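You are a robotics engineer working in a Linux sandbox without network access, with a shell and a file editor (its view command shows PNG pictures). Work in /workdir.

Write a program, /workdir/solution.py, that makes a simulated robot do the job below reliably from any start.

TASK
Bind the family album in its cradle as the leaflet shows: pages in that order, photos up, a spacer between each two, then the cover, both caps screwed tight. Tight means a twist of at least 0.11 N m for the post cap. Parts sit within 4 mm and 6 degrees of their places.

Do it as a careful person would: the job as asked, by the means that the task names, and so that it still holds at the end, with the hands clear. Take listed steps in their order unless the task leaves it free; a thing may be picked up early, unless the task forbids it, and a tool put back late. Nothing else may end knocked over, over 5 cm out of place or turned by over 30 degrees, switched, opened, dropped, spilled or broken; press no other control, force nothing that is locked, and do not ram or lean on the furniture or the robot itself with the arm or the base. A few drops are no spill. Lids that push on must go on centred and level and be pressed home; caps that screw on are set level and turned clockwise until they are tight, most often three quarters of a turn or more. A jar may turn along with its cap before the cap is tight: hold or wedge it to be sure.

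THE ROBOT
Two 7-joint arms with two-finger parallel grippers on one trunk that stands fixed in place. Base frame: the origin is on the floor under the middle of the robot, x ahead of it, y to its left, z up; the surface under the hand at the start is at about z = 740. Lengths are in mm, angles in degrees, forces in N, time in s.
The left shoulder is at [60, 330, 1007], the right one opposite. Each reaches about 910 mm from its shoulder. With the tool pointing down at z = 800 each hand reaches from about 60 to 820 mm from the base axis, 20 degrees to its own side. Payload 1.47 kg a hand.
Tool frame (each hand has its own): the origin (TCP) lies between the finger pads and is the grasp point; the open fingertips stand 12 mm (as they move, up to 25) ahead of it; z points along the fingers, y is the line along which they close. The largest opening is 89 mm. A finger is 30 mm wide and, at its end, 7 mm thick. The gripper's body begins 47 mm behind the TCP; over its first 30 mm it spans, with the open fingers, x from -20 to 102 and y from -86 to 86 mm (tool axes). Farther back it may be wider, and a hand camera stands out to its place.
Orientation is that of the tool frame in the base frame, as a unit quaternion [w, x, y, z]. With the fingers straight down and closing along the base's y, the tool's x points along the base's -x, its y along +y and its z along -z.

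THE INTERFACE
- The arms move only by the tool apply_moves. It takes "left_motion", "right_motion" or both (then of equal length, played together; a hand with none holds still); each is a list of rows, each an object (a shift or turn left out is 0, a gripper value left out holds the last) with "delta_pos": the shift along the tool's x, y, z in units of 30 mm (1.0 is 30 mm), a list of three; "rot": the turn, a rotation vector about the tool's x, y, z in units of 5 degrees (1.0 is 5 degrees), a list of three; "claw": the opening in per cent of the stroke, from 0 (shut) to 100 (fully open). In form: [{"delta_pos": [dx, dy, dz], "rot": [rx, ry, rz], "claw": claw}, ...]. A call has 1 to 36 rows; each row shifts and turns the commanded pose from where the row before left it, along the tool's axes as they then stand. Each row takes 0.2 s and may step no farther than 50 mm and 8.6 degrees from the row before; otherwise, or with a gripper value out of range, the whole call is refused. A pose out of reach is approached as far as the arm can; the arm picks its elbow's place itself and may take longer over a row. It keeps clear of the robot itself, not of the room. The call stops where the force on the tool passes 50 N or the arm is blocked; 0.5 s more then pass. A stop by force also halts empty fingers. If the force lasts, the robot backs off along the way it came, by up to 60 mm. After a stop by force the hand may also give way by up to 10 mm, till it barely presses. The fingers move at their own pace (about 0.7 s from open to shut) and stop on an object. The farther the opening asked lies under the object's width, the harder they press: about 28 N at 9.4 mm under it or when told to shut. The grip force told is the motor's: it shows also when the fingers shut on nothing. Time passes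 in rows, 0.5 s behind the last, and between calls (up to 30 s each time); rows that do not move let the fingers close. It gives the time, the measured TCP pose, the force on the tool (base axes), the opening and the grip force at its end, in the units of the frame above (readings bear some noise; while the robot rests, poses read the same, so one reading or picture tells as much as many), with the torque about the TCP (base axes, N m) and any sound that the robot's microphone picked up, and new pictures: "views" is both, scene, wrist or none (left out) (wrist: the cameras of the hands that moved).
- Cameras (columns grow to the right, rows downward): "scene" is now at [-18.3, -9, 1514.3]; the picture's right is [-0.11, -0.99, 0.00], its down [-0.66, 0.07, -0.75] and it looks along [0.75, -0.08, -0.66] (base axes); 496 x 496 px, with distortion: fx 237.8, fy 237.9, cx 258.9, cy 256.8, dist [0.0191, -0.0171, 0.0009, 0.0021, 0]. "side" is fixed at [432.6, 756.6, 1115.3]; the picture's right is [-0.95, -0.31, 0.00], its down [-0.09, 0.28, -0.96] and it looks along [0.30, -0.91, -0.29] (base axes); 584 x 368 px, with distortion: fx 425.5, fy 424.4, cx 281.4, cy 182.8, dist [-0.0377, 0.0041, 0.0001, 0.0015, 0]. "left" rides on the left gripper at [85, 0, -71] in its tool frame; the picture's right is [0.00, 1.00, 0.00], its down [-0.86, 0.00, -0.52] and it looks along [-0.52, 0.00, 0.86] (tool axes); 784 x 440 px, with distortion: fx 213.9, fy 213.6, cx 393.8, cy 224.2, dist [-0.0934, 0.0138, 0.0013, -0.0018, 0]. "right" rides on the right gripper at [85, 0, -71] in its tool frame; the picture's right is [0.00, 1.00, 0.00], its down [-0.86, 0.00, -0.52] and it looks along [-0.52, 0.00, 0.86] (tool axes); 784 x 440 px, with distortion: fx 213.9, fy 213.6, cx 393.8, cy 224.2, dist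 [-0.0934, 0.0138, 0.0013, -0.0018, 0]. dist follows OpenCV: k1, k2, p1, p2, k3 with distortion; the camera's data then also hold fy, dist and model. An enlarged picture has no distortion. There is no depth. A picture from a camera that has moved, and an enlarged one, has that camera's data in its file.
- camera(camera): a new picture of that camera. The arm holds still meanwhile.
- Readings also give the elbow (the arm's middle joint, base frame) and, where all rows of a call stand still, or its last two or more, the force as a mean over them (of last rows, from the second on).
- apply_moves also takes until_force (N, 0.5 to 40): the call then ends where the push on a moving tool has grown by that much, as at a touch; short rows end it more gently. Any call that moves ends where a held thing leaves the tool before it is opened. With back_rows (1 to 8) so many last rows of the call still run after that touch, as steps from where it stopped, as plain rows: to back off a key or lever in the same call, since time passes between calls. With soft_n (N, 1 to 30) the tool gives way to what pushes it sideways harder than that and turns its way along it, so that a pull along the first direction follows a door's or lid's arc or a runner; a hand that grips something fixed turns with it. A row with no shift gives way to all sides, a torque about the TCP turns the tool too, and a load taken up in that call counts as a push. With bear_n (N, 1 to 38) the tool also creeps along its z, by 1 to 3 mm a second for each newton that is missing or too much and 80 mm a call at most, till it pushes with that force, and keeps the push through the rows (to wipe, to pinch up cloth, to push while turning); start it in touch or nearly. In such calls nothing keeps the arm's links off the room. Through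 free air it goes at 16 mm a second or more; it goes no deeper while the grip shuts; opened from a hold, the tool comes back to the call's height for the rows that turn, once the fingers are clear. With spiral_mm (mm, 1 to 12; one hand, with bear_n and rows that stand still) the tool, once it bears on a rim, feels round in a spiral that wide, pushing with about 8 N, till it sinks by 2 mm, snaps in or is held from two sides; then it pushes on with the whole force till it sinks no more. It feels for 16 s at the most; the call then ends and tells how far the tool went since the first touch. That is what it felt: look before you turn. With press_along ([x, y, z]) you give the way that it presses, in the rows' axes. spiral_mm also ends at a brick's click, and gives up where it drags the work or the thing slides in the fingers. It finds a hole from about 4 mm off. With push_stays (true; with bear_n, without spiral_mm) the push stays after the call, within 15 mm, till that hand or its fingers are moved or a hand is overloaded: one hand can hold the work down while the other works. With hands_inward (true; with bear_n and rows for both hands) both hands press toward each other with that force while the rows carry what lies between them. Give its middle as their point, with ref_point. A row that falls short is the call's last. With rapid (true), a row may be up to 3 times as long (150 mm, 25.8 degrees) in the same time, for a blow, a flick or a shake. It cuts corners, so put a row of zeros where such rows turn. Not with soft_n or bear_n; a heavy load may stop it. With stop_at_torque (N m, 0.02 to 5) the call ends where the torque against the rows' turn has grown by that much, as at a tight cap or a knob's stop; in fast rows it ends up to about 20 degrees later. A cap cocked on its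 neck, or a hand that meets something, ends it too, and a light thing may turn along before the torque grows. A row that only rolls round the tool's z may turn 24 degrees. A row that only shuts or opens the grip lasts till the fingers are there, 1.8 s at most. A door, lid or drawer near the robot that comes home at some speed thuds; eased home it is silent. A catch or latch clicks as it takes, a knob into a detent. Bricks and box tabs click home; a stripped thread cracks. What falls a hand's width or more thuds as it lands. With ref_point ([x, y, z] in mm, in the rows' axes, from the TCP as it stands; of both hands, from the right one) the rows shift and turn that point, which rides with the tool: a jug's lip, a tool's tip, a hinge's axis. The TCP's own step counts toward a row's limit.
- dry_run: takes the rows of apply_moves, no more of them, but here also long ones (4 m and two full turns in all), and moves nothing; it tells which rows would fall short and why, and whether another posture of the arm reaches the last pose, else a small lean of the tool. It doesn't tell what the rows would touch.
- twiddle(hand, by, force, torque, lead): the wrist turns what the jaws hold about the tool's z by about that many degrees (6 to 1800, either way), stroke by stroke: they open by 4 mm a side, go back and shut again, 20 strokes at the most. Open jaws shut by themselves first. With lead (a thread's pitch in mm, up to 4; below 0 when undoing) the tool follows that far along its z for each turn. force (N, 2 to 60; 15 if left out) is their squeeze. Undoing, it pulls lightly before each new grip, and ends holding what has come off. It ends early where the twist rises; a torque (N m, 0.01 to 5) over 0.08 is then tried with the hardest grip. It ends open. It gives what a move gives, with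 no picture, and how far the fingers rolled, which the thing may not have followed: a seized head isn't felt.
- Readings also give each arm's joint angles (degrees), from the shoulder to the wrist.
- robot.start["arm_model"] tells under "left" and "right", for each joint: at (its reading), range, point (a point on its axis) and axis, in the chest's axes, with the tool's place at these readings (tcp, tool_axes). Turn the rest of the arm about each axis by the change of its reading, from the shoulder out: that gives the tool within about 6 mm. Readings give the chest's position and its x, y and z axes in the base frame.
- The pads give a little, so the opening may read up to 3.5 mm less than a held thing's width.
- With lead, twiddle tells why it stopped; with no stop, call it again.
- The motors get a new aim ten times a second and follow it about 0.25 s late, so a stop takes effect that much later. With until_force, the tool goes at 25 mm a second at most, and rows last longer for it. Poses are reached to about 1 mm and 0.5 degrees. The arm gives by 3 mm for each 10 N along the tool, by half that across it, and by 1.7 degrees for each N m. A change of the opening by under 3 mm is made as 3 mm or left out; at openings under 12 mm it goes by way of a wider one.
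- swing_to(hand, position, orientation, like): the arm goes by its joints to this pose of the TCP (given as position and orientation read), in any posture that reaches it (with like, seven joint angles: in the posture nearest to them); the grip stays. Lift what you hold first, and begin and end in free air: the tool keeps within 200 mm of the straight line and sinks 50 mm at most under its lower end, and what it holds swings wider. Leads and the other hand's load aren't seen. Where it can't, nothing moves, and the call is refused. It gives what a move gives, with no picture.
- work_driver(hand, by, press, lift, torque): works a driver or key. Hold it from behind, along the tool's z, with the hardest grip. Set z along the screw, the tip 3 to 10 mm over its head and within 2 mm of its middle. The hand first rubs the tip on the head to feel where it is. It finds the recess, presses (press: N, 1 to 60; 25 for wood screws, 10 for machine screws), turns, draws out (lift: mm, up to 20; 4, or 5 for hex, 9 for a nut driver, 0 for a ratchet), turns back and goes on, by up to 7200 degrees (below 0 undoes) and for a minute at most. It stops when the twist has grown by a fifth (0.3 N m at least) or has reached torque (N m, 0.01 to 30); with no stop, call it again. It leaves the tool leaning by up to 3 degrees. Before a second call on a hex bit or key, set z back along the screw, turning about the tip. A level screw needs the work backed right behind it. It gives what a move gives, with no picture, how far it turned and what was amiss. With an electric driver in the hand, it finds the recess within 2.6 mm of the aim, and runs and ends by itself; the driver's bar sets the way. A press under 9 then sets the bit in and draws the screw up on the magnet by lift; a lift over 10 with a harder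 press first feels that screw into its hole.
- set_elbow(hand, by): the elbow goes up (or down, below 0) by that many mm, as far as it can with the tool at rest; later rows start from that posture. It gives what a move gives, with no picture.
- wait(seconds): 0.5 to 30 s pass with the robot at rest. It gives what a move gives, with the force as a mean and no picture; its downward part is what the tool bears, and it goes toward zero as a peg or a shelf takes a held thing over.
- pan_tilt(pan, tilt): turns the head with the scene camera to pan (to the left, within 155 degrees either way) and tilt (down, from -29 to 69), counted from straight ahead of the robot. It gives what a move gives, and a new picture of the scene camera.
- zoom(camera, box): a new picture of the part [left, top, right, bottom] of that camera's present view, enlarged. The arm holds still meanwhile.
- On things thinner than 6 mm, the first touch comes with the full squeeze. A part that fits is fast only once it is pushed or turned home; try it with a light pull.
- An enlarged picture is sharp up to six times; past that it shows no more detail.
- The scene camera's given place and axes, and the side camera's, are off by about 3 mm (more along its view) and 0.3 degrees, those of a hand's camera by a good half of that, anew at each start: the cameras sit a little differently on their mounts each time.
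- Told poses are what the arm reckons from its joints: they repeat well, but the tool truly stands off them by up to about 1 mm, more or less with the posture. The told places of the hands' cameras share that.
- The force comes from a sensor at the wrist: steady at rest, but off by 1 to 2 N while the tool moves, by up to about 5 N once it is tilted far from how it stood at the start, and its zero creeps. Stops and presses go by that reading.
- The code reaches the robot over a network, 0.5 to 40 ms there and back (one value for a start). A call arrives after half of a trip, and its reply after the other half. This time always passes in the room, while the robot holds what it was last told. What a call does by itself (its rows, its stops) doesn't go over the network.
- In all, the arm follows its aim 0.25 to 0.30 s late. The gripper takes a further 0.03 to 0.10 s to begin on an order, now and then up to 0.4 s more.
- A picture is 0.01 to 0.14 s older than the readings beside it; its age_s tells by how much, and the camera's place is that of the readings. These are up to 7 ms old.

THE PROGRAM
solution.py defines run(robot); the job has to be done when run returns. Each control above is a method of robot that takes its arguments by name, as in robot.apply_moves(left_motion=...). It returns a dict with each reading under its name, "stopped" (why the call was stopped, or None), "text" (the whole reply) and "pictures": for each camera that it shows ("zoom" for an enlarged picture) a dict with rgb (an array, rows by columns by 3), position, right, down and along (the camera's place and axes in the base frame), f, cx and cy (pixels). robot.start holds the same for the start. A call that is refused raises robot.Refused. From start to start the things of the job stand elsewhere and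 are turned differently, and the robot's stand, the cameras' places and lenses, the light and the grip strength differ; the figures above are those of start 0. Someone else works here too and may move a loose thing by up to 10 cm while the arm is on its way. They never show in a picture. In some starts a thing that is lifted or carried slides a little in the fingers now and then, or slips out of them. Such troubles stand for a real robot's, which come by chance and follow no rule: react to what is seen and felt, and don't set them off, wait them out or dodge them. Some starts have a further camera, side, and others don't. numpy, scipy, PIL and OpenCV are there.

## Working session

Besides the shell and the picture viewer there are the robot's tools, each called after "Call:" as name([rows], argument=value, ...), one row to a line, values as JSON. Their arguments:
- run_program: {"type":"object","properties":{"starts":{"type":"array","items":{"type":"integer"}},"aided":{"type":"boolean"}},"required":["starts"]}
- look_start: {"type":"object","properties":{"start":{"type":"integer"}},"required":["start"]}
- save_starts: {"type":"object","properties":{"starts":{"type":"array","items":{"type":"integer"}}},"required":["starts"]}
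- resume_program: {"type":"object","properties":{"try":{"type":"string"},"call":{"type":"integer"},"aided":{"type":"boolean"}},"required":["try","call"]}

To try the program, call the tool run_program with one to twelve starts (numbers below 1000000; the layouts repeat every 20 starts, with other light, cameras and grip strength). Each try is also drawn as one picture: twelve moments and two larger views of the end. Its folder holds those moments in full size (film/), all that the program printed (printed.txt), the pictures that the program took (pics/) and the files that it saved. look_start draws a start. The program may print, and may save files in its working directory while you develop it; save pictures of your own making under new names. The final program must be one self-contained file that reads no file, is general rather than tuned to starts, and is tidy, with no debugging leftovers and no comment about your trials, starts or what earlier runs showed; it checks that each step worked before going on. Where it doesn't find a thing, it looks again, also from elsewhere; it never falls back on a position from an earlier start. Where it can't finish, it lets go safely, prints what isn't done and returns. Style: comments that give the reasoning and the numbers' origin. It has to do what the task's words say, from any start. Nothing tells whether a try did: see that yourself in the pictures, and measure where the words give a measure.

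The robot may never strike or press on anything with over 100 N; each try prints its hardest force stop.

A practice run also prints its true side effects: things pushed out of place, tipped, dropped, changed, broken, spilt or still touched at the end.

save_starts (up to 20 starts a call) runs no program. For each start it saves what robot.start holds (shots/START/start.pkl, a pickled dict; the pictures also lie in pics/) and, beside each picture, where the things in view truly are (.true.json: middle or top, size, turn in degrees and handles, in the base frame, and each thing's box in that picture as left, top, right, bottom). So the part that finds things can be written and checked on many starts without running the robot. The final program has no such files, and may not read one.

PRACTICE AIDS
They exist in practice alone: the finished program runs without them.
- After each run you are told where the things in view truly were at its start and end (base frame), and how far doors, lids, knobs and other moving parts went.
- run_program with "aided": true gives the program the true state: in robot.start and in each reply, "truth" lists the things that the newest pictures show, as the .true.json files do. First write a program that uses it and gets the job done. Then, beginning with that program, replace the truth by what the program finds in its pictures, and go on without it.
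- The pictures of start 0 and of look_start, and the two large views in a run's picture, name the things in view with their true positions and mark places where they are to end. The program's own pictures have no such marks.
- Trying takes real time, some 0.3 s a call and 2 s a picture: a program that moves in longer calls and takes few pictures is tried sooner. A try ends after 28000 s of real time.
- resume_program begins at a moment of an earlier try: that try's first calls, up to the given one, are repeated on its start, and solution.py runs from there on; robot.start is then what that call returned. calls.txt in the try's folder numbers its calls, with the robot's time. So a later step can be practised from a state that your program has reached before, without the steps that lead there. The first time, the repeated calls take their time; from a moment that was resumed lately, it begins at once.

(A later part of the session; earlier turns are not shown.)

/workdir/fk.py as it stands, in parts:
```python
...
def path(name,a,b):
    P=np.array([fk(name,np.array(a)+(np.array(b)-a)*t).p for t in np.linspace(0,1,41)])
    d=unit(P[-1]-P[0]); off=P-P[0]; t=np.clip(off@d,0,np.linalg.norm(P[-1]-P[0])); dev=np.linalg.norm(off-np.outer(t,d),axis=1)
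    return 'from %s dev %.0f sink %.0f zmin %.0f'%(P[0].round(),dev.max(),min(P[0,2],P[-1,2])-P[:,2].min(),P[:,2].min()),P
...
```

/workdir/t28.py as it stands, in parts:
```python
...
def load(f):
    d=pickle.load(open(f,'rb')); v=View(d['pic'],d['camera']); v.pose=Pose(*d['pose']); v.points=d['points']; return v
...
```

Call:
run_program(starts=[2010,2011,2012,2013,2014,2015,2016,2017,2018,2019])

```text
start 2010: the program ran to its end; ended at 785 s after 481 calls; force stops 0; side effects: none; picture: runs/104_start2010/film.png
truly, at the start (base frame, mm): album page middle [488.0, -243.0, 840.0], turned 17.0 degrees; spacer strip middle [544.0, 378.0, 756.0], turned -94.0 degrees; album page middle [568.0, -219.0, 840.0], turned 17.0 degrees; spacer strip middle [540.0, 323.0, 756.0], turned -94.0 degrees; album page middle [447.0, -255.0, 840.0], turned 17.0 degrees; spacer strip middle [537.0, 268.0, 756.0], turned -94.0 degrees; album page middle [529.0, -231.0, 840.0], turned 17.0 degrees; album cover middle [602.0, -209.0, 840.0], turned -164.0 degrees; post cap middle [453.0, 364.0, 750.0], turned 86.0 degrees; post cap middle [448.0, 294.0, 750.0], turned 86.0 degrees; album back middle [560.0, 70.0, 800.0], turned -90.0 degrees; binding cradle middle [560.0, 70.0, 765.0], turned -90.0 degrees; page rack middle [522.0, -233.0, 758.0], turned -73.0 degrees; binding tray middle [518.0, 325.0, 747.0], turned -94.0 degrees
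truly, at the end (base frame, mm): album page middle [559.0, 71.0, 790.0], turned -90.0 degrees; spacer strip middle [560.0, 150.0, 801.0], turned -90.0 degrees; album page middle [559.0, 71.0, 795.0], turned -90.0 degrees; spacer strip middle [560.0, 150.0, 796.0], turned -90.0 degrees; album page middle [559.0, 72.0, 800.0], turned -90.0 degrees; spacer strip middle [560.0, 149.0, 791.0], turned -90.0 degrees; album page middle [559.0, 72.0, 804.0], turned -90.0 degrees; album cover middle [559.0, 72.0, 806.0], turned -90.0 degrees; post cap middle [520.0, 149.0, 813.0], turned 27.0 degrees; post cap middle [600.0, 149.0, 813.0], turned 27.0 degrees; binding tray middle [518.0, 325.0, 747.0], turned -94.0 degrees
The album is bound.

start 2011: the program ran to its end; ended at 776 s after 477 calls; force stops 0; side effects: none; picture: runs/104_start2011/film.png
truly, at the start (base frame, mm): album page middle [483.0, -146.0, 840.0], turned -1.0 degrees; spacer strip middle [557.0, 434.0, 756.0], turned -93.0 degrees; album page middle [567.0, -147.0, 840.0], turned -1.0 degrees; spacer strip middle [554.0, 379.0, 756.0], turned -93.0 degrees; album page middle [441.0, -145.0, 840.0], turned -1.0 degrees; spacer strip middle [551.0, 325.0, 756.0], turned -93.0 degrees; album page middle [526.0, -146.0, 840.0], turned -1.0 degrees; album cover middle [602.0, -148.0, 840.0], turned 178.0 degrees; post cap middle [451.0, 433.0, 750.0], turned -115.0 degrees; post cap middle [462.0, 349.0, 750.0], turned 87.0 degrees; page rack middle [519.0, -146.0, 758.0], turned -91.0 degrees; album back middle [560.0, 120.0, 800.0], turned -90.0 degrees; binding cradle middle [560.0, 120.0, 765.0], turned -90.0 degrees
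truly, at the end (base frame, mm): album page middle [559.0, 120.0, 790.0], turned -91.0 degrees; spacer strip middle [562.0, 199.0, 796.0], turned -91.0 degrees; album page middle [559.0, 120.0, 795.0], turned -91.0 degrees; spacer strip middle [562.0, 199.0, 801.0], turned -91.0 degrees; album page middle [560.0, 121.0, 800.0], turned -91.0 degrees; spacer strip middle [561.0, 199.0, 791.0], turned -91.0 degrees; album page middle [560.0, 121.0, 804.0], turned -91.0 degrees; album cover middle [560.0, 121.0, 806.0], turned -91.0 degrees; post cap middle [521.0, 199.0, 813.0], turned -151.0 degrees; post cap middle [601.0, 198.0, 813.0], turned 65.0 degrees; binding tray middle [532.0, 381.0, 747.0], turned -93.0 degrees
The album is bound.

start 2012: the program ran to its end; ended at 1247 s after 658 calls; force stops 0; side effects: none; picture: runs/104_start2012/film.png
truly, at the start (base frame, mm): album page middle [510.0, -208.0, 840.0], turned -20.0 degrees; spacer strip middle [571.0, 371.0, 756.0], turned -106.0 degrees; album page middle [589.0, -237.0, 840.0], turned -20.0 degrees; spacer strip middle [556.0, 318.0, 756.0], turned -106.0 degrees; album page middle [471.0, -193.0, 840.0], turned -20.0 degrees; spacer strip middle [541.0, 265.0, 756.0], turned -106.0 degrees; album page middle [551.0, -223.0, 840.0], turned -20.0 degrees; album cover middle [622.0, -249.0, 840.0], turned 159.0 degrees; post cap middle [461.0, 358.0, 750.0], turned 148.0 degrees; post cap middle [460.0, 308.0, 750.0], turned 74.0 degrees; album back middle [560.0, 70.0, 800.0], turned -90.0 degrees; binding cradle middle [560.0, 70.0, 765.0], turned -90.0 degrees; binding tray middle [535.0, 324.0, 747.0], turned -106.0 degrees
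truly, at the end (base frame, mm): album page middle [559.0, 71.0, 790.0], turned -91.0 degrees; spacer strip middle [561.0, 149.0, 801.0], turned -90.0 degrees; album page middle [559.0, 71.0, 795.0], turned -90.0 degrees; spacer strip middle [561.0, 149.0, 796.0], turned -90.0 degrees; album page middle [561.0, 71.0, 800.0], turned -90.0 degrees; spacer strip middle [561.0, 150.0, 791.0], turned -90.0 degrees; album page middle [561.0, 71.0, 804.0], turned -90.0 degrees; album cover middle [558.0, 70.0, 806.0], turned -91.0 degrees; post cap middle [520.0, 149.0, 813.0], turned 90.0 degrees; post cap middle [600.0, 148.0, 813.0], turned 34.0 degrees; binding tray middle [535.0, 324.0, 747.0], turned -106.0 degrees
page 2: the right hand did not get to [ 583. -262.  977.]: stopped in row 5 (right hand): the held thing left the tool; the commanded pose is now the measured one
the cover: the right hand did not get to [ 491.  -59. 1131.]: stopped in row 13 (right hand): the held thing left the tool; the commanded pose is now the measured one
The album is bound.

start 2013: the program ran to its end; ended at 802 s after 479 calls; force stops 0; side effects: none; picture: runs/104_start2013/film.png
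truly, at the start (base frame, mm): album page middle [627.0, -202.0, 840.0], turned 3.0 degrees; spacer strip middle [784.0, 367.0, 756.0], turned -114.0 degrees; album page middle [711.0, -198.0, 840.0], turned 3.0 degrees; spacer strip middle [762.0, 316.0, 756.0], turned -114.0 degrees; album page middle [585.0, -204.0, 840.0], turned 3.0 degrees; spacer strip middle [740.0, 266.0, 756.0], turned -114.0 degrees; album page middle [670.0, -200.0, 840.0], turned 3.0 degrees; album cover middle [746.0, -197.0, 840.0], turned -178.0 degrees; post cap middle [694.0, 384.0, 750.0], turned 66.0 degrees; post cap middle [666.0, 320.0, 750.0], turned 66.0 degrees
truly, at the end (base frame, mm): album page middle [709.0, 70.0, 790.0], turned -91.0 degrees; spacer strip middle [711.0, 149.0, 801.0], turned -90.0 degrees; album page middle [710.0, 71.0, 795.0], turned -90.0 degrees; spacer strip middle [711.0, 149.0, 796.0], turned -90.0 degrees; album page middle [710.0, 71.0, 800.0], turned -90.0 degrees; spacer strip middle [711.0, 149.0, 791.0], turned -90.0 degrees; album page middle [710.0, 71.0, 804.0], turned -90.0 degrees; album cover middle [710.0, 71.0, 806.0], turned -90.0 degrees; post cap middle [670.0, 149.0, 813.0], turned 13.0 degrees; post cap middle [750.0, 148.0, 813.0], turned 24.0 degrees
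The album is bound.

start 2014: the program ran to its end; ended at 781 s after 478 calls; force stops 0; side effects: none; picture: runs/104_start2014/film.png
truly, at the start (base frame, mm): album page middle [548.0, -226.0, 840.0], turned 0.0 degrees; spacer strip middle [625.0, 385.0, 756.0], turned -97.0 degrees; album page middle [632.0, -226.0, 840.0], turned 0.0 degrees; spacer strip middle [618.0, 330.0, 756.0], turned -97.0 degrees; album page middle [506.0, -226.0, 840.0], turned 0.0 degrees; spacer strip middle [612.0, 275.0, 756.0], turned -97.0 degrees; album page middle [591.0, -226.0, 840.0], turned 0.0 degrees; album cover middle [667.0, -226.0, 840.0], turned 179.0 degrees; post cap middle [533.0, 375.0, 750.0], turned 83.0 degrees; post cap middle [525.0, 306.0, 750.0], turned 83.0 degrees; album back middle [610.0, 70.0, 800.0], turned -90.0 degrees; binding cradle middle [610.0, 70.0, 765.0], turned -90.0 degrees; binding tray middle [597.0, 333.0, 747.0], turned -97.0 degrees
truly, at the end (base frame, mm): album page middle [609.0, 70.0, 790.0], turned -91.0 degrees; spacer strip middle [611.0, 150.0, 796.0], turned -90.0 degrees; album page middle [609.0, 72.0, 795.0], turned -90.0 degrees; spacer strip middle [610.0, 150.0, 801.0], turned -90.0 degrees; album page middle [609.0, 72.0, 800.0], turned -90.0 degrees; spacer strip middle [610.0, 150.0, 791.0], turned -90.0 degrees; album page middle [609.0, 72.0, 804.0], turned -90.0 degrees; album cover middle [610.0, 72.0, 806.0], turned -90.0 degrees; post cap middle [650.0, 149.0, 813.0], turned 61.0 degrees; post cap middle [570.0, 149.0, 813.0], turned 29.0 degrees
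The album is bound.

start 2015: the program ran to its end; ended at 766 s after 498 calls; force stops 0; side effects: none; picture: runs/104_start2015/film.png
truly, at the start (base frame, mm): album page middle [485.0, -277.0, 840.0], turned 0.0 degrees; spacer strip middle [629.0, 318.0, 756.0], turned -98.0 degrees; album page middle [569.0, -277.0, 840.0], turned 0.0 degrees; spacer strip middle [622.0, 264.0, 756.0], turned -98.0 degrees; album page middle [443.0, -277.0, 840.0], turned 0.0 degrees; spacer strip middle [614.0, 209.0, 756.0], turned -98.0 degrees; album page middle [528.0, -277.0, 840.0], turned 0.0 degrees; album cover middle [604.0, -277.0, 840.0], turned 179.0 degrees; post cap middle [537.0, 311.0, 750.0], turned 82.0 degrees; post cap middle [528.0, 241.0, 750.0], turned 82.0 degrees; album back middle [560.0, 20.0, 800.0], turned -90.0 degrees; binding cradle middle [560.0, 20.0, 765.0], turned -90.0 degrees; page rack middle [521.0, -277.0, 758.0], turned -90.0 degrees; binding tray middle [600.0, 267.0, 747.0], turned -98.0 degrees
truly, at the end (base frame, mm): album page middle [559.0, 20.0, 790.0], turned -91.0 degrees; spacer strip middle [561.0, 100.0, 801.0], turned -91.0 degrees; album page middle [559.0, 21.0, 795.0], turned -91.0 degrees; spacer strip middle [561.0, 100.0, 791.0], turned -91.0 degrees; album page middle [560.0, 21.0, 800.0], turned -90.0 degrees; spacer strip middle [561.0, 99.0, 796.0], turned -91.0 degrees; album page middle [559.0, 21.0, 804.0], turned -91.0 degrees; album cover middle [559.0, 21.0, 806.0], turned -91.0 degrees; post cap middle [600.0, 98.0, 813.0], turned 30.0 degrees; post cap middle [520.0, 99.0, 813.0], turned 21.0 degrees; page rack middle [521.0, -277.0, 758.0], turned -90.0 degrees
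The album is bound.

start 2016: the program ran to its end; ended at 770 s after 473 calls; force stops 0; side effects: none; picture: runs/104_start2016/film.png
truly, at the start (base frame, mm): album page middle [475.0, -338.0, 840.0], turned 22.0 degrees; spacer strip middle [577.0, 278.0, 756.0], turned -103.0 degrees; album page middle [553.0, -306.0, 840.0], turned 22.0 degrees; spacer strip middle [565.0, 225.0, 756.0], turned -103.0 degrees; album page middle [436.0, -354.0, 840.0], turned 22.0 degrees; spacer strip middle [552.0, 171.0, 756.0], turned -103.0 degrees; album page middle [515.0, -321.0, 840.0], turned 22.0 degrees; album cover middle [586.0, -292.0, 840.0], turned -158.0 degrees; post cap middle [485.0, 279.0, 750.0], turned 77.0 degrees; post cap middle [459.0, 227.0, 750.0], turned 143.0 degrees; page rack middle [508.0, -324.0, 758.0], turned -68.0 degrees; album back middle [560.0, -30.0, 800.0], turned -90.0 degrees; binding cradle middle [560.0, -30.0, 765.0], turned -90.0 degrees; binding tray middle [543.0, 230.0, 747.0], turned -103.0 degrees
truly, at the end (base frame, mm): album page middle [559.0, -28.0, 790.0], turned -90.0 degrees; spacer strip middle [560.0, 51.0, 791.0], turned -90.0 degrees; album page middle [559.0, -27.0, 795.0], turned -90.0 degrees; spacer strip middle [559.0, 51.0, 801.0], turned -90.0 degrees; album page middle [559.0, -27.0, 800.0], turned -90.0 degrees; spacer strip middle [560.0, 51.0, 796.0], turned -90.0 degrees; album page middle [559.0, -27.0, 804.0], turned -90.0 degrees; album cover middle [560.0, -27.0, 806.0], turned -90.0 degrees; post cap middle [599.0, 50.0, 813.0], turned 32.0 degrees; post cap middle [519.0, 50.0, 813.0], turned 90.0 degrees; page rack middle [508.0, -324.0, 758.0],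 turned -68.0 degrees
The album is bound.

start 2017: the program ran to its end; ended at 790 s after 475 calls; force stops 0; side effects: none; picture: runs/104_start2017/film.png
truly, at the start (base frame, mm): album page middle [578.0, -229.0, 840.0], turned 18.0 degrees; spacer strip middle [677.0, 380.0, 756.0], turned -92.0 degrees; album page middle [658.0, -204.0, 840.0], turned 18.0 degrees; spacer strip middle [675.0, 325.0, 756.0], turned -92.0 degrees; album page middle [538.0, -242.0, 840.0], turned 18.0 degrees; spacer strip middle [673.0, 271.0, 756.0], turned -92.0 degrees; album page middle [620.0, -216.0, 840.0], turned 18.0 degrees; album cover middle [692.0, -193.0, 840.0], turned -163.0 degrees; post cap middle [586.0, 364.0, 750.0], turned 88.0 degrees; post cap middle [584.0, 294.0, 750.0], turned 88.0 degrees; album back middle [660.0, 70.0, 800.0], turned -90.0 degrees
truly, at the end (base frame, mm): album page middle [659.0, 71.0, 790.0], turned -91.0 degrees; spacer strip middle [661.0, 150.0, 796.0], turned -91.0 degrees; album page middle [659.0, 71.0, 795.0], turned -90.0 degrees; spacer strip middle [661.0, 150.0, 801.0], turned -91.0 degrees; album page middle [660.0, 72.0, 800.0], turned -91.0 degrees; spacer strip middle [660.0, 149.0, 791.0], turned -91.0 degrees; album page middle [660.0, 72.0, 804.0], turned -91.0 degrees; album cover middle [660.0, 72.0, 806.0], turned -91.0 degrees; post cap middle [620.0, 149.0, 813.0], turned 42.0 degrees; post cap middle [700.0, 149.0, 813.0], turned 58.0 degrees
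truly, parts that move: brown carton back bottom flap turns from 90 (shut) to 0 (open) degrees: 0 at the start, 0 to 0 on the way, 0 at the end; brown carton left bottom flap turns from 90 (shut) to 0 (open) degrees: 0 at the start, 0 to 0 on the way, 0 at the end
The album is bound.

start 2018: the program ran to its end; ended at 802 s after 512 calls; force stops 0; side effects: none; picture: runs/104_start2018/film.png
truly, at the start (base frame, mm): album page middle [510.0, -227.0, 840.0], turned 0.0 degrees; spacer strip middle [565.0, 381.0, 756.0], turned -92.0 degrees; album page middle [594.0, -227.0, 840.0], turned 0.0 degrees; spacer strip middle [563.0, 326.0, 756.0], turned -92.0 degrees; album page middle [468.0, -227.0, 840.0], turned 0.0 degrees; spacer strip middle [561.0, 271.0, 756.0], turned -92.0 degrees; album page middle [553.0, -227.0, 840.0], turned 0.0 degrees; album cover middle [629.0, -228.0, 840.0], turned 179.0 degrees; post cap middle [474.0, 364.0, 750.0], turned 88.0 degrees; post cap middle [472.0, 294.0, 750.0], turned 88.0 degrees; album back middle [560.0, 70.0, 800.0], turned -90.0 degrees; binding cradle middle [560.0, 70.0, 765.0], turned -90.0 degrees; page rack middle [546.0, -227.0, 758.0], turned -90.0 degrees; binding tray middle [541.0, 327.0, 747.0], turned -92.0 degrees
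truly, at the end (base frame, mm): album page middle [559.0, 70.0, 790.0], turned -91.0 degrees; spacer strip middle [561.0, 149.0, 801.0], turned -90.0 degrees; album page middle [560.0, 70.0, 795.0], turned -90.0 degrees; spacer strip middle [561.0, 149.0, 796.0], turned -90.0 degrees; album page middle [560.0, 71.0, 800.0], turned -90.0 degrees; spacer strip middle [561.0, 148.0, 791.0], turned -91.0 degrees; album page middle [560.0, 71.0, 804.0], turned -90.0 degrees; album cover middle [560.0, 71.0, 806.0], turned -90.0 degrees; post cap middle [601.0, 148.0, 813.0], turned 27.0 degrees; post cap middle [521.0, 148.0, 813.0], turned 17.0 degrees; binding tray middle [541.0, 327.0, 747.0], turned -92.0 degrees
the near cap: the left hand did not get to [480. 294. 875.]: stopped in row 1 (left hand): the held thing left the tool; the commanded pose is now the measured one
The album is bound.

start 2019: the program ran to its end; ended at 771 s after 486 calls; force stops 0; side effects: none; picture: runs/104_start2019/film.png
truly, at the start (base frame, mm): album page middle [561.0, -338.0, 840.0], turned 10.0 degrees; spacer strip middle [647.0, 280.0, 756.0], turned -96.0 degrees; album page middle [644.0, -323.0, 840.0], turned 10.0 degrees; spacer strip middle [641.0, 225.0, 756.0], turned -96.0 degrees; album page middle [520.0, -345.0, 840.0], turned 10.0 degrees; spacer strip middle [635.0, 171.0, 756.0], turned -96.0 degrees; album page middle [604.0, -330.0, 840.0], turned 10.0 degrees; album cover middle [679.0, -317.0, 840.0], turned -171.0 degrees; post cap middle [556.0, 270.0, 750.0], turned 84.0 degrees; post cap middle [548.0, 200.0, 750.0], turned 84.0 degrees; page rack middle [597.0, -331.0, 758.0], turned -80.0 degrees; album back middle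 [610.0, -30.0, 800.0], turned -90.0 degrees; binding cradle middle [610.0, -30.0, 765.0], turned -90.0 degrees; binding tray middle [619.0, 228.0, 747.0], turned -96.0 degrees
truly, at the end (base frame, mm): album page middle [609.0, -30.0, 790.0], turned -91.0 degrees; spacer strip middle [611.0, 49.0, 801.0], turned -90.0 degrees; album page middle [610.0, -29.0, 795.0], turned -90.0 degrees; spacer strip middle [611.0, 49.0, 791.0], turned -91.0 degrees; album page middle [610.0, -29.0, 800.0], turned -90.0 degrees; spacer strip middle [611.0, 49.0, 796.0], turned -90.0 degrees; album page middle [609.0, -29.0, 804.0], turned -90.0 degrees; album cover middle [610.0, -29.0, 806.0], turned -90.0 degrees; post cap middle [650.0, 48.0, 813.0], turned 29.0 degrees; post cap middle [570.0, 49.0, 813.0], turned 20.0 degrees
The album is bound.
```

View /workdir/runs/104_start2012/film.png

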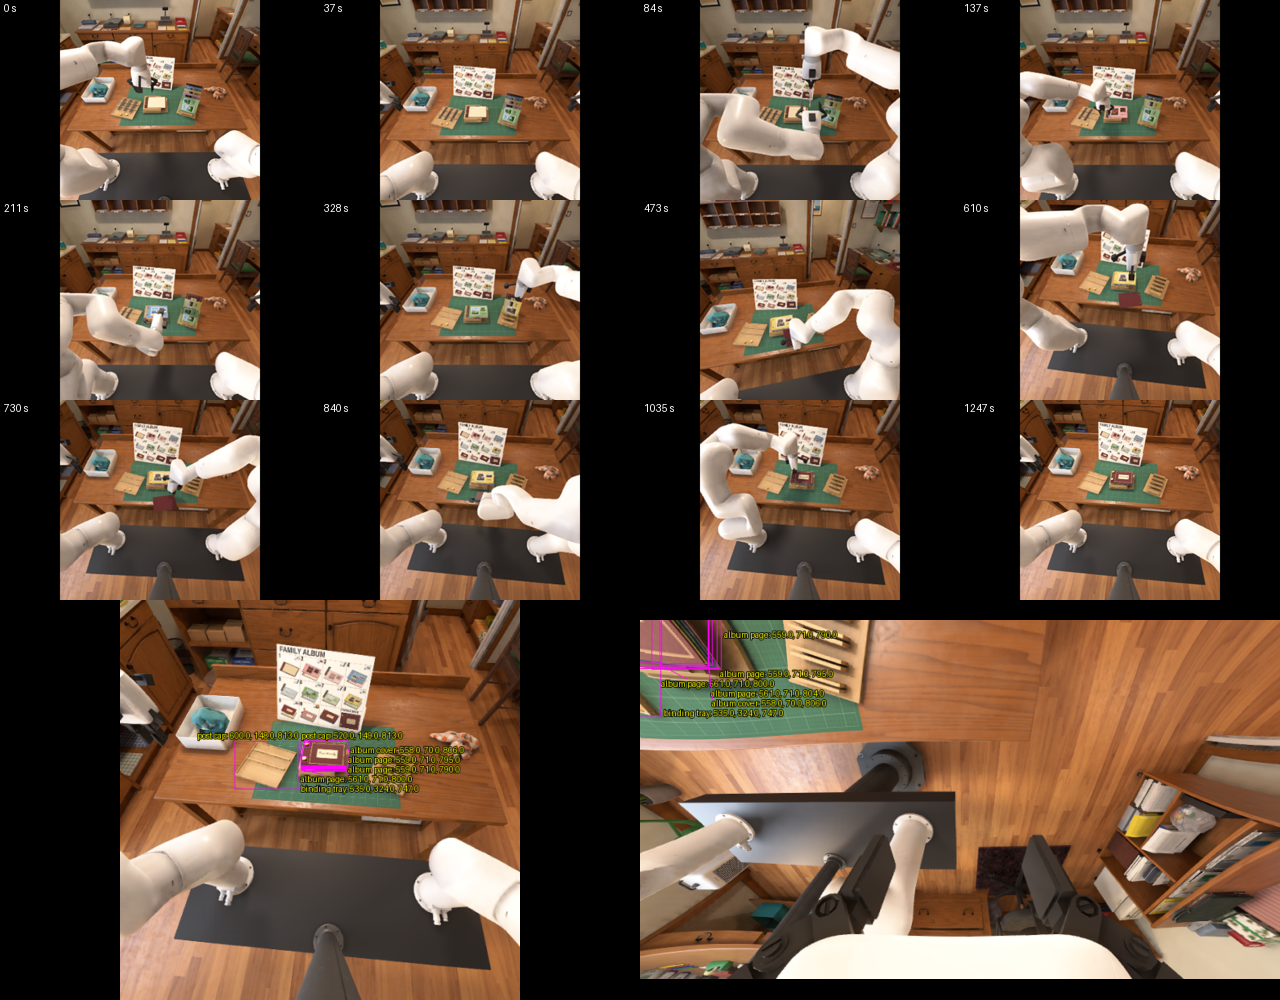

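```bash
cd /workdir; ls runs/104_start2012 runs/104_start2012/film; ls runs/104_start2012/pics | wc -l; tail -n 60 runs/104_start2012/calls.txt | cut -c1-220
```

```text
runs/104_start2012:
calls.txt
film
film.png
pics
printed.txt
solution.py

runs/104_start2012/film:
00_0s.png
01_37s.png
02_84s.png
03_137s.png
04_211s.png
05_328s.png
06_473s.png
07_610s.png
08_730s.png
09_840s.png
10_1035s.png
11_1247s.png
252
599 1121.0 s apply_moves
600 1124.7 s apply_moves
601 1125.7 s apply_moves
602 1129.4 s apply_moves
603 1130.4 s apply_moves
604 1134.2 s apply_moves
605 1135.1 s apply_moves
606 1138.9 s apply_moves
607 1140.3 s apply_moves
608 1144.1 s apply_moves
609 1145.2 s apply_moves
610 1149.0 s apply_moves
611 1150.0 s apply_moves
612 1153.7 s apply_moves
613 1154.9 s apply_moves
614 1158.6 s apply_moves
615 1159.6 s apply_moves
616 1163.3 s apply_moves
617 1164.3 s apply_moves
618 1168.1 s apply_moves
619 1169.0 s apply_moves
620 1172.8 s apply_moves
621 1173.7 s apply_moves
622 1177.5 s apply_moves
623 1178.4 s apply_moves
624 1182.2 s apply_moves
625 1183.1 s apply_moves
626 1186.9 s apply_moves
627 1187.8 s apply_moves
628 1191.6 s apply_moves
629 1192.6 s apply_moves
630 1196.4 s apply_moves
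631 1197.4 s apply_moves
632 1201.2 s apply_moves
633 1202.1 s apply_moves
634 1205.9 s apply_moves
635 1206.8 s apply_moves
636 1210.6 s apply_moves
637 1211.5 s apply_moves
638 1215.3 s apply_moves
639 1216.2 s apply_moves
640 1220.0 s apply_moves
641 1221.0 s apply_moves
642 1222.6 s apply_moves
643 1223.5 s apply_moves
644 1225.1 s apply_moves
645 1226.0 s apply_moves
646 1227.1 s apply_moves
647 1228.4 s apply_moves
648 1229.4 s apply_moves
649 1230.5 s apply_moves
650 1232.1 s apply_moves
651 1233.9 s swing_to
652 1235.5 s apply_moves
653 1240.0 s apply_moves
654 1240.0 s zoom
655 1241.8 s apply_moves
656 1243.4 s apply_moves
657 1244.6 s apply_moves
658 1246.5 s swing_to
```

```bash
cd /workdir && ls runs/104_start2010/pics | tr '\n' ' ' | cut -c1-3000; echo; cat runs/104_start2010/pics/$(ls runs/104_start2010/pics | grep json | sed -n 8p)
```

```text
000_left.json 000_left.png 000_right.json 000_right.png 000_scene.json 000_scene.png 000_side.json 000_side.png 006_scene.json 006_scene.png 007_zoom.json 007_zoom.png 008_zoom.json 008_zoom.png 009_scene.json 009_scene.png 010_zoom.json 010_zoom.png 011_scene.json 011_scene.png 012_zoom.json 012_zoom.png 016_zoom.json 016_zoom.png 018_zoom.json 018_zoom.png 021_zoom.json 021_zoom.png 029_zoom.json 029_zoom.png 031_zoom.json 031_zoom.png 034_zoom.json 034_zoom.png 039_scene.json 039_scene.png 040_zoom.json 040_zoom.png 041_zoom.json 041_zoom.png 045_zoom.json 045_zoom.png 060_zoom.json 060_zoom.png 074_zoom.json 074_zoom.png 076_zoom.json 076_zoom.png 078_zoom.json 078_zoom.png 084_zoom.json 084_zoom.png 093_zoom.json 093_zoom.png 095_zoom.json 095_zoom.png 103_zoom.json 103_zoom.png 104_zoom.json 104_zoom.png 107_zoom.json 107_zoom.png 109_zoom.json 109_zoom.png 114_zoom.json 114_zoom.png 120_zoom.json 120_zoom.png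 135_zoom.json 135_zoom.png 146_zoom.json 146_zoom.png 148_zoom.json 148_zoom.png 151_zoom.json 151_zoom.png 156_zoom.json 156_zoom.png 164_zoom.json 164_zoom.png 166_zoom.json 166_zoom.png 174_zoom.json 174_zoom.png 175_zoom.json 175_zoom.png 177_zoom.json 177_zoom.png 183_zoom.json 183_zoom.png 188_zoom.json 188_zoom.png 202_zoom.json 202_zoom.png 213_zoom.json 213_zoom.png 215_zoom.json 215_zoom.png 217_zoom.json 217_zoom.png 222_zoom.json 222_zoom.png 230_zoom.json 230_zoom.png 232_zoom.json 232_zoom.png 240_zoom.json 240_zoom.png 241_zoom.json 241_zoom.png 243_zoom.json 243_zoom.png 245_zoom.json 245_zoom.png 247_zoom.json 247_zoom.png 249_zoom.json 249_zoom.png 255_zoom.json 255_zoom.png 260_zoom.json 260_zoom.png 273_zoom.json 273_zoom.png 284_zoom.json 284_zoom.png 286_zoom.json 286_zoom.png 288_zoom.json 288_zoom.png 294_zoom.json 294_zoom.png 301_zoom.json 301_zoom.png 314_zoom.json 314_zoom.png 325_zoom.json 325_zoom.png 327_zoom.json 327_zoom.png 329_zoom.json 329_zoom.png 334_zoom.json 334_zoom.png 342_zoom.json 342_zoom.png 349_zoom.json 349_zoom.png 355_zoom.json 355_zoom.png 357_zoom.json 357_zoom.png 359_zoom.json 359_zoom.png 366_zoom.json 366_zoom.png 367_zoom.json 367_zoom.png 371_zoom.json 371_zoom.png 374_zoom.json 374_zoom.png 441_zoom.json 441_zoom.png 443_zoom.json 443_zoom.png 445_zoom.json 445_zoom.png 452_zoom.json 452_zoom.png 453_zoom.json 453_zoom.png 457_zoom.json 457_zoom.png 460_zoom.json 460_zoom.png 528_zoom.json 528_zoom.png 

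{"position": [-21.8, -0.1, 1507.0], "right": [-0.0008, -1.0, 0.0], "down": [-0.7245, 0.0006, -0.6893], "along": [0.6893, -0.0006, -0.7245], "f": 232.5, "cx": 258.9, "cy": 256.8, "fy": 232.6, "dist": [0.0191, -0.0171, 0.0009, 0.0021, 0], "model": "radial", "age_s": 0.045}
```

```bash
cd /workdir && cat > order.py <<'E'
import sys,os,json,numpy as np,cv2
rows=[]
for d in sys.argv[2:]:
    calls=[l.split() for l in open(d+'/calls.txt') if l.split() and l.split()[0].isdigit()]
    names={int(c[0]):c[3] for c in calls}
    z=[i for i in sorted(names) if names[i]=='zoom']
    ims=[cv2.imread(f'{d}/pics/{z[1]:03d}_zoom.png')]
    prev=None
    for a,b in zip(z,z[1:]):
        ja,jb=(json.load(open(f'{d}/pics/{i:03d}_zoom.json')) for i in (a,b))
        # same (right) camera place as the holes picture before, several moves in between
        if np.linalg.norm(np.subtract(ja['position'],jb['position']))<1 and b-a>=5 and ja['position'][2]<1300 and names.get(b+2)=='swing_to':
            ims.append(cv2.imread(f'{d}/pics/{b:03d}_zoom.png'))
    t=[]
    for k,im in enumerate(ims[:7]):
        w=330 if k==0 else 190
        t.append(cv2.resize(im,(w,190),interpolation=cv2.INTER_AREA))
    row=np.hstack(t); row=np.pad(row,((0,4),(0,max(0,1280-row.shape[1])),(0,0)))[:,:1280]
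    cv2.putText(row,d[-4:],(2,185),0,0.5,(0,255,255),2)
    rows.append(row)
cv2.imwrite(sys.argv[1],np.vstack(rows))
E
python order.py v/order_a.png runs/104_start201[0-4]; python order.py v/order_b.png runs/104_start201[5-9]
```

```text
Traceback (most recent call last):
  File "/workdir/order.py", line 10, in <module>
    ja,jb=(json.load(open(f'{d}/pics/{i:03d}_zoom.json')) for i in (a,b))
    ^^^^^
  File "/workdir/order.py", line 10, in <genexpr>
    ja,jb=(json.load(open(f'{d}/pics/{i:03d}_zoom.json')) for i in (a,b))
                     ~~~~^^^^^^^^^^^^^^^^^^^^^^^^^^^^^^^
FileNotFoundError: [Errno 2] No such file or directory: 'runs/104_start2010/pics/006_zoom.json'
Traceback (most recent call last):
  File "/workdir/order.py", line 10, in <module>
    ja,jb=(json.load(open(f'{d}/pics/{i:03d}_zoom.json')) for i in (a,b))
    ^^^^^
  File "/workdir/order.py", line 10, in <genexpr>
    ja,jb=(json.load(open(f'{d}/pics/{i:03d}_zoom.json')) for i in (a,b))
                     ~~~~^^^^^^^^^^^^^^^^^^^^^^^^^^^^^^^
FileNotFoundError: [Errno 2] No such file or directory: 'runs/104_start2015/pics/006_zoom.json'
```

View /workdir/v/order_a.png

```text
The path /workdir/v/order_a.png does not exist. Please provide a valid path.
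```

View /workdir/v/order_b.png

```text
The path /workdir/v/order_b.png does not exist. Please provide a valid path.
```

```bash
cd /workdir && sed -i 's/names={int(c\[0\]):c\[3\]/names={int(c[0])+1:c[3]/' order.py && python order.py v/order_a.png runs/104_start201[0-4]; python order.py v/order_b.png runs/104_start201[5-9]; ls v/order*
```

```text
Traceback (most recent call last):
  File "/workdir/order.py", line 10, in <module>
    ja,jb=(json.load(open(f'{d}/pics/{i:03d}_zoom.json')) for i in (a,b))
    ^^^^^
  File "/workdir/order.py", line 10, in <genexpr>
    ja,jb=(json.load(open(f'{d}/pics/{i:03d}_zoom.json')) for i in (a,b))
                     ~~~~^^^^^^^^^^^^^^^^^^^^^^^^^^^^^^^
FileNotFoundError: [Errno 2] No such file or directory: 'runs/104_start2010/pics/015_zoom.json'
Traceback (most recent call last):
  File "/workdir/order.py", line 10, in <module>
    ja,jb=(json.load(open(f'{d}/pics/{i:03d}_zoom.json')) for i in (a,b))
    ^^^^^
  File "/workdir/order.py", line 10, in <genexpr>
    ja,jb=(json.load(open(f'{d}/pics/{i:03d}_zoom.json')) for i in (a,b))
                     ~~~~^^^^^^^^^^^^^^^^^^^^^^^^^^^^^^^
FileNotFoundError: [Errno 2] No such file or directory: 'runs/104_start2015/pics/015_zoom.json'
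ls: cannot access 'v/order*': No such file or directory
```

```bash
cd /workdir && head -n 100 runs/104_start2010/calls.txt | awk '{printf "%s:%s ",$1,$4}'; echo; for i in 074 076 078 084 093; do cut -c1-60 runs/104_start2010/pics/${i}_zoom.json; echo; done
```

```text
1:apply_moves 2:swing_to 3:apply_moves 4:swing_to 5:pan_tilt 6:zoom 7:zoom 8:pan_tilt 9:zoom 10:pan_tilt 11:zoom 12:apply_moves 13:apply_moves 14:zoom 15:apply_moves 16:zoom 17:apply_moves 18:zoom 19:apply_moves 20:apply_moves 21:swing_to 22:apply_moves 23:apply_moves 24:zoom 25:apply_moves 26:zoom 27:apply_moves 28:zoom 29:apply_moves 30:apply_moves 31:swing_to 32:pan_tilt 33:zoom 34:zoom 35:swing_to 36:apply_moves 37:zoom 38:apply_moves 39:apply_moves 40:apply_moves 41:apply_moves 42:apply_moves 43:apply_moves 44:set_elbow 45:apply_moves 46:apply_moves 47:set_elbow 48:swing_to 49:zoom 50:swing_to 51:apply_moves 52:apply_moves 53:apply_moves 54:apply_moves 55:apply_moves 56:apply_moves 57:apply_moves 58:apply_moves 59:zoom 60:apply_moves 61:zoom 62:apply_moves 63:zoom 64:apply_moves 65:apply_moves 66:apply_moves 67:apply_moves 68:zoom 69:apply_moves 70:swing_to 71:apply_moves 72:swing_to 73:apply_moves 74:apply_moves 75:zoom 76:apply_moves 77:zoom 78:apply_moves 79:apply_moves 80:apply_moves 81:apply_moves 82:apply_moves 83:apply_moves 84:zoom 85:zoom 86:apply_moves 87:zoom 88:apply_moves 89:zoom 90:apply_moves 91:apply_moves 92:apply_moves 93:apply_moves 94:zoom 95:apply_moves 96:swing_to 97:swing_to 98:apply_moves 99:zoom 100:apply_moves 
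{"position": [562.5, 144.0, 1024.8], "right": [0.6873, -0.72

{"position": [562.4, 144.1, 1024.9], "right": [0.6873, -0.72

{"position": [562.4, 144.1, 1024.9], "right": [0.6873, -0.72

{"position": [562.3, 144.3, 1025.0], "right": [0.6875, -0.72

{"position": [524.8, 329.9, 1015.0], "right": [0.0039, -1.0,
```

```bash
cd /workdir && cat > order.py <<'E'
import sys,os,json,glob,numpy as np,cv2
rows=[]
for d in sys.argv[2:]:
    calls=[l.split() for l in open(d+'/calls.txt') if l.split() and l.split()[0].isdigit()]
    names={int(c[0]):c[3] for c in calls}
    z=[i for i in sorted(names) if names[i]=='zoom']
    files=sorted(glob.glob(d+'/pics/*_zoom.png'),key=lambda f:int(os.path.basename(f).split('_')[0]))
    F=dict(zip(z,files))
    ims=[cv2.imread(F[z[1]])]
    for a,b in zip(z,z[1:]):
        if b not in F: break
        ja,jb=(json.load(open(F[i][:-3]+'json')) for i in (a,b))
        if np.linalg.norm(np.subtract(ja['position'],jb['position']))<1 and b-a>=5 and ja['position'][2]<1300 and names.get(b+2)=='swing_to':
            ims.append(cv2.imread(F[b]))
    t=[cv2.resize(im,(330 if k==0 else 190,190),interpolation=cv2.INTER_AREA) for k,im in enumerate(ims[:7])]
    row=np.hstack(t); row=np.pad(row,((0,4),(0,max(0,1280-row.shape[1])),(0,0)))[:,:1280].copy()
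    cv2.putText(row,d[-4:],(2,185),0,0.5,(0,255,255),2)
    rows.append(row)
cv2.imwrite(sys.argv[1],np.vstack(rows))
E
python order.py v/order_a.png runs/104_start201[0-4]; python order.py v/order_b.png runs/104_start201[5-9]; ls v/order*
```

```text
v/order_a.png
v/order_b.png
```

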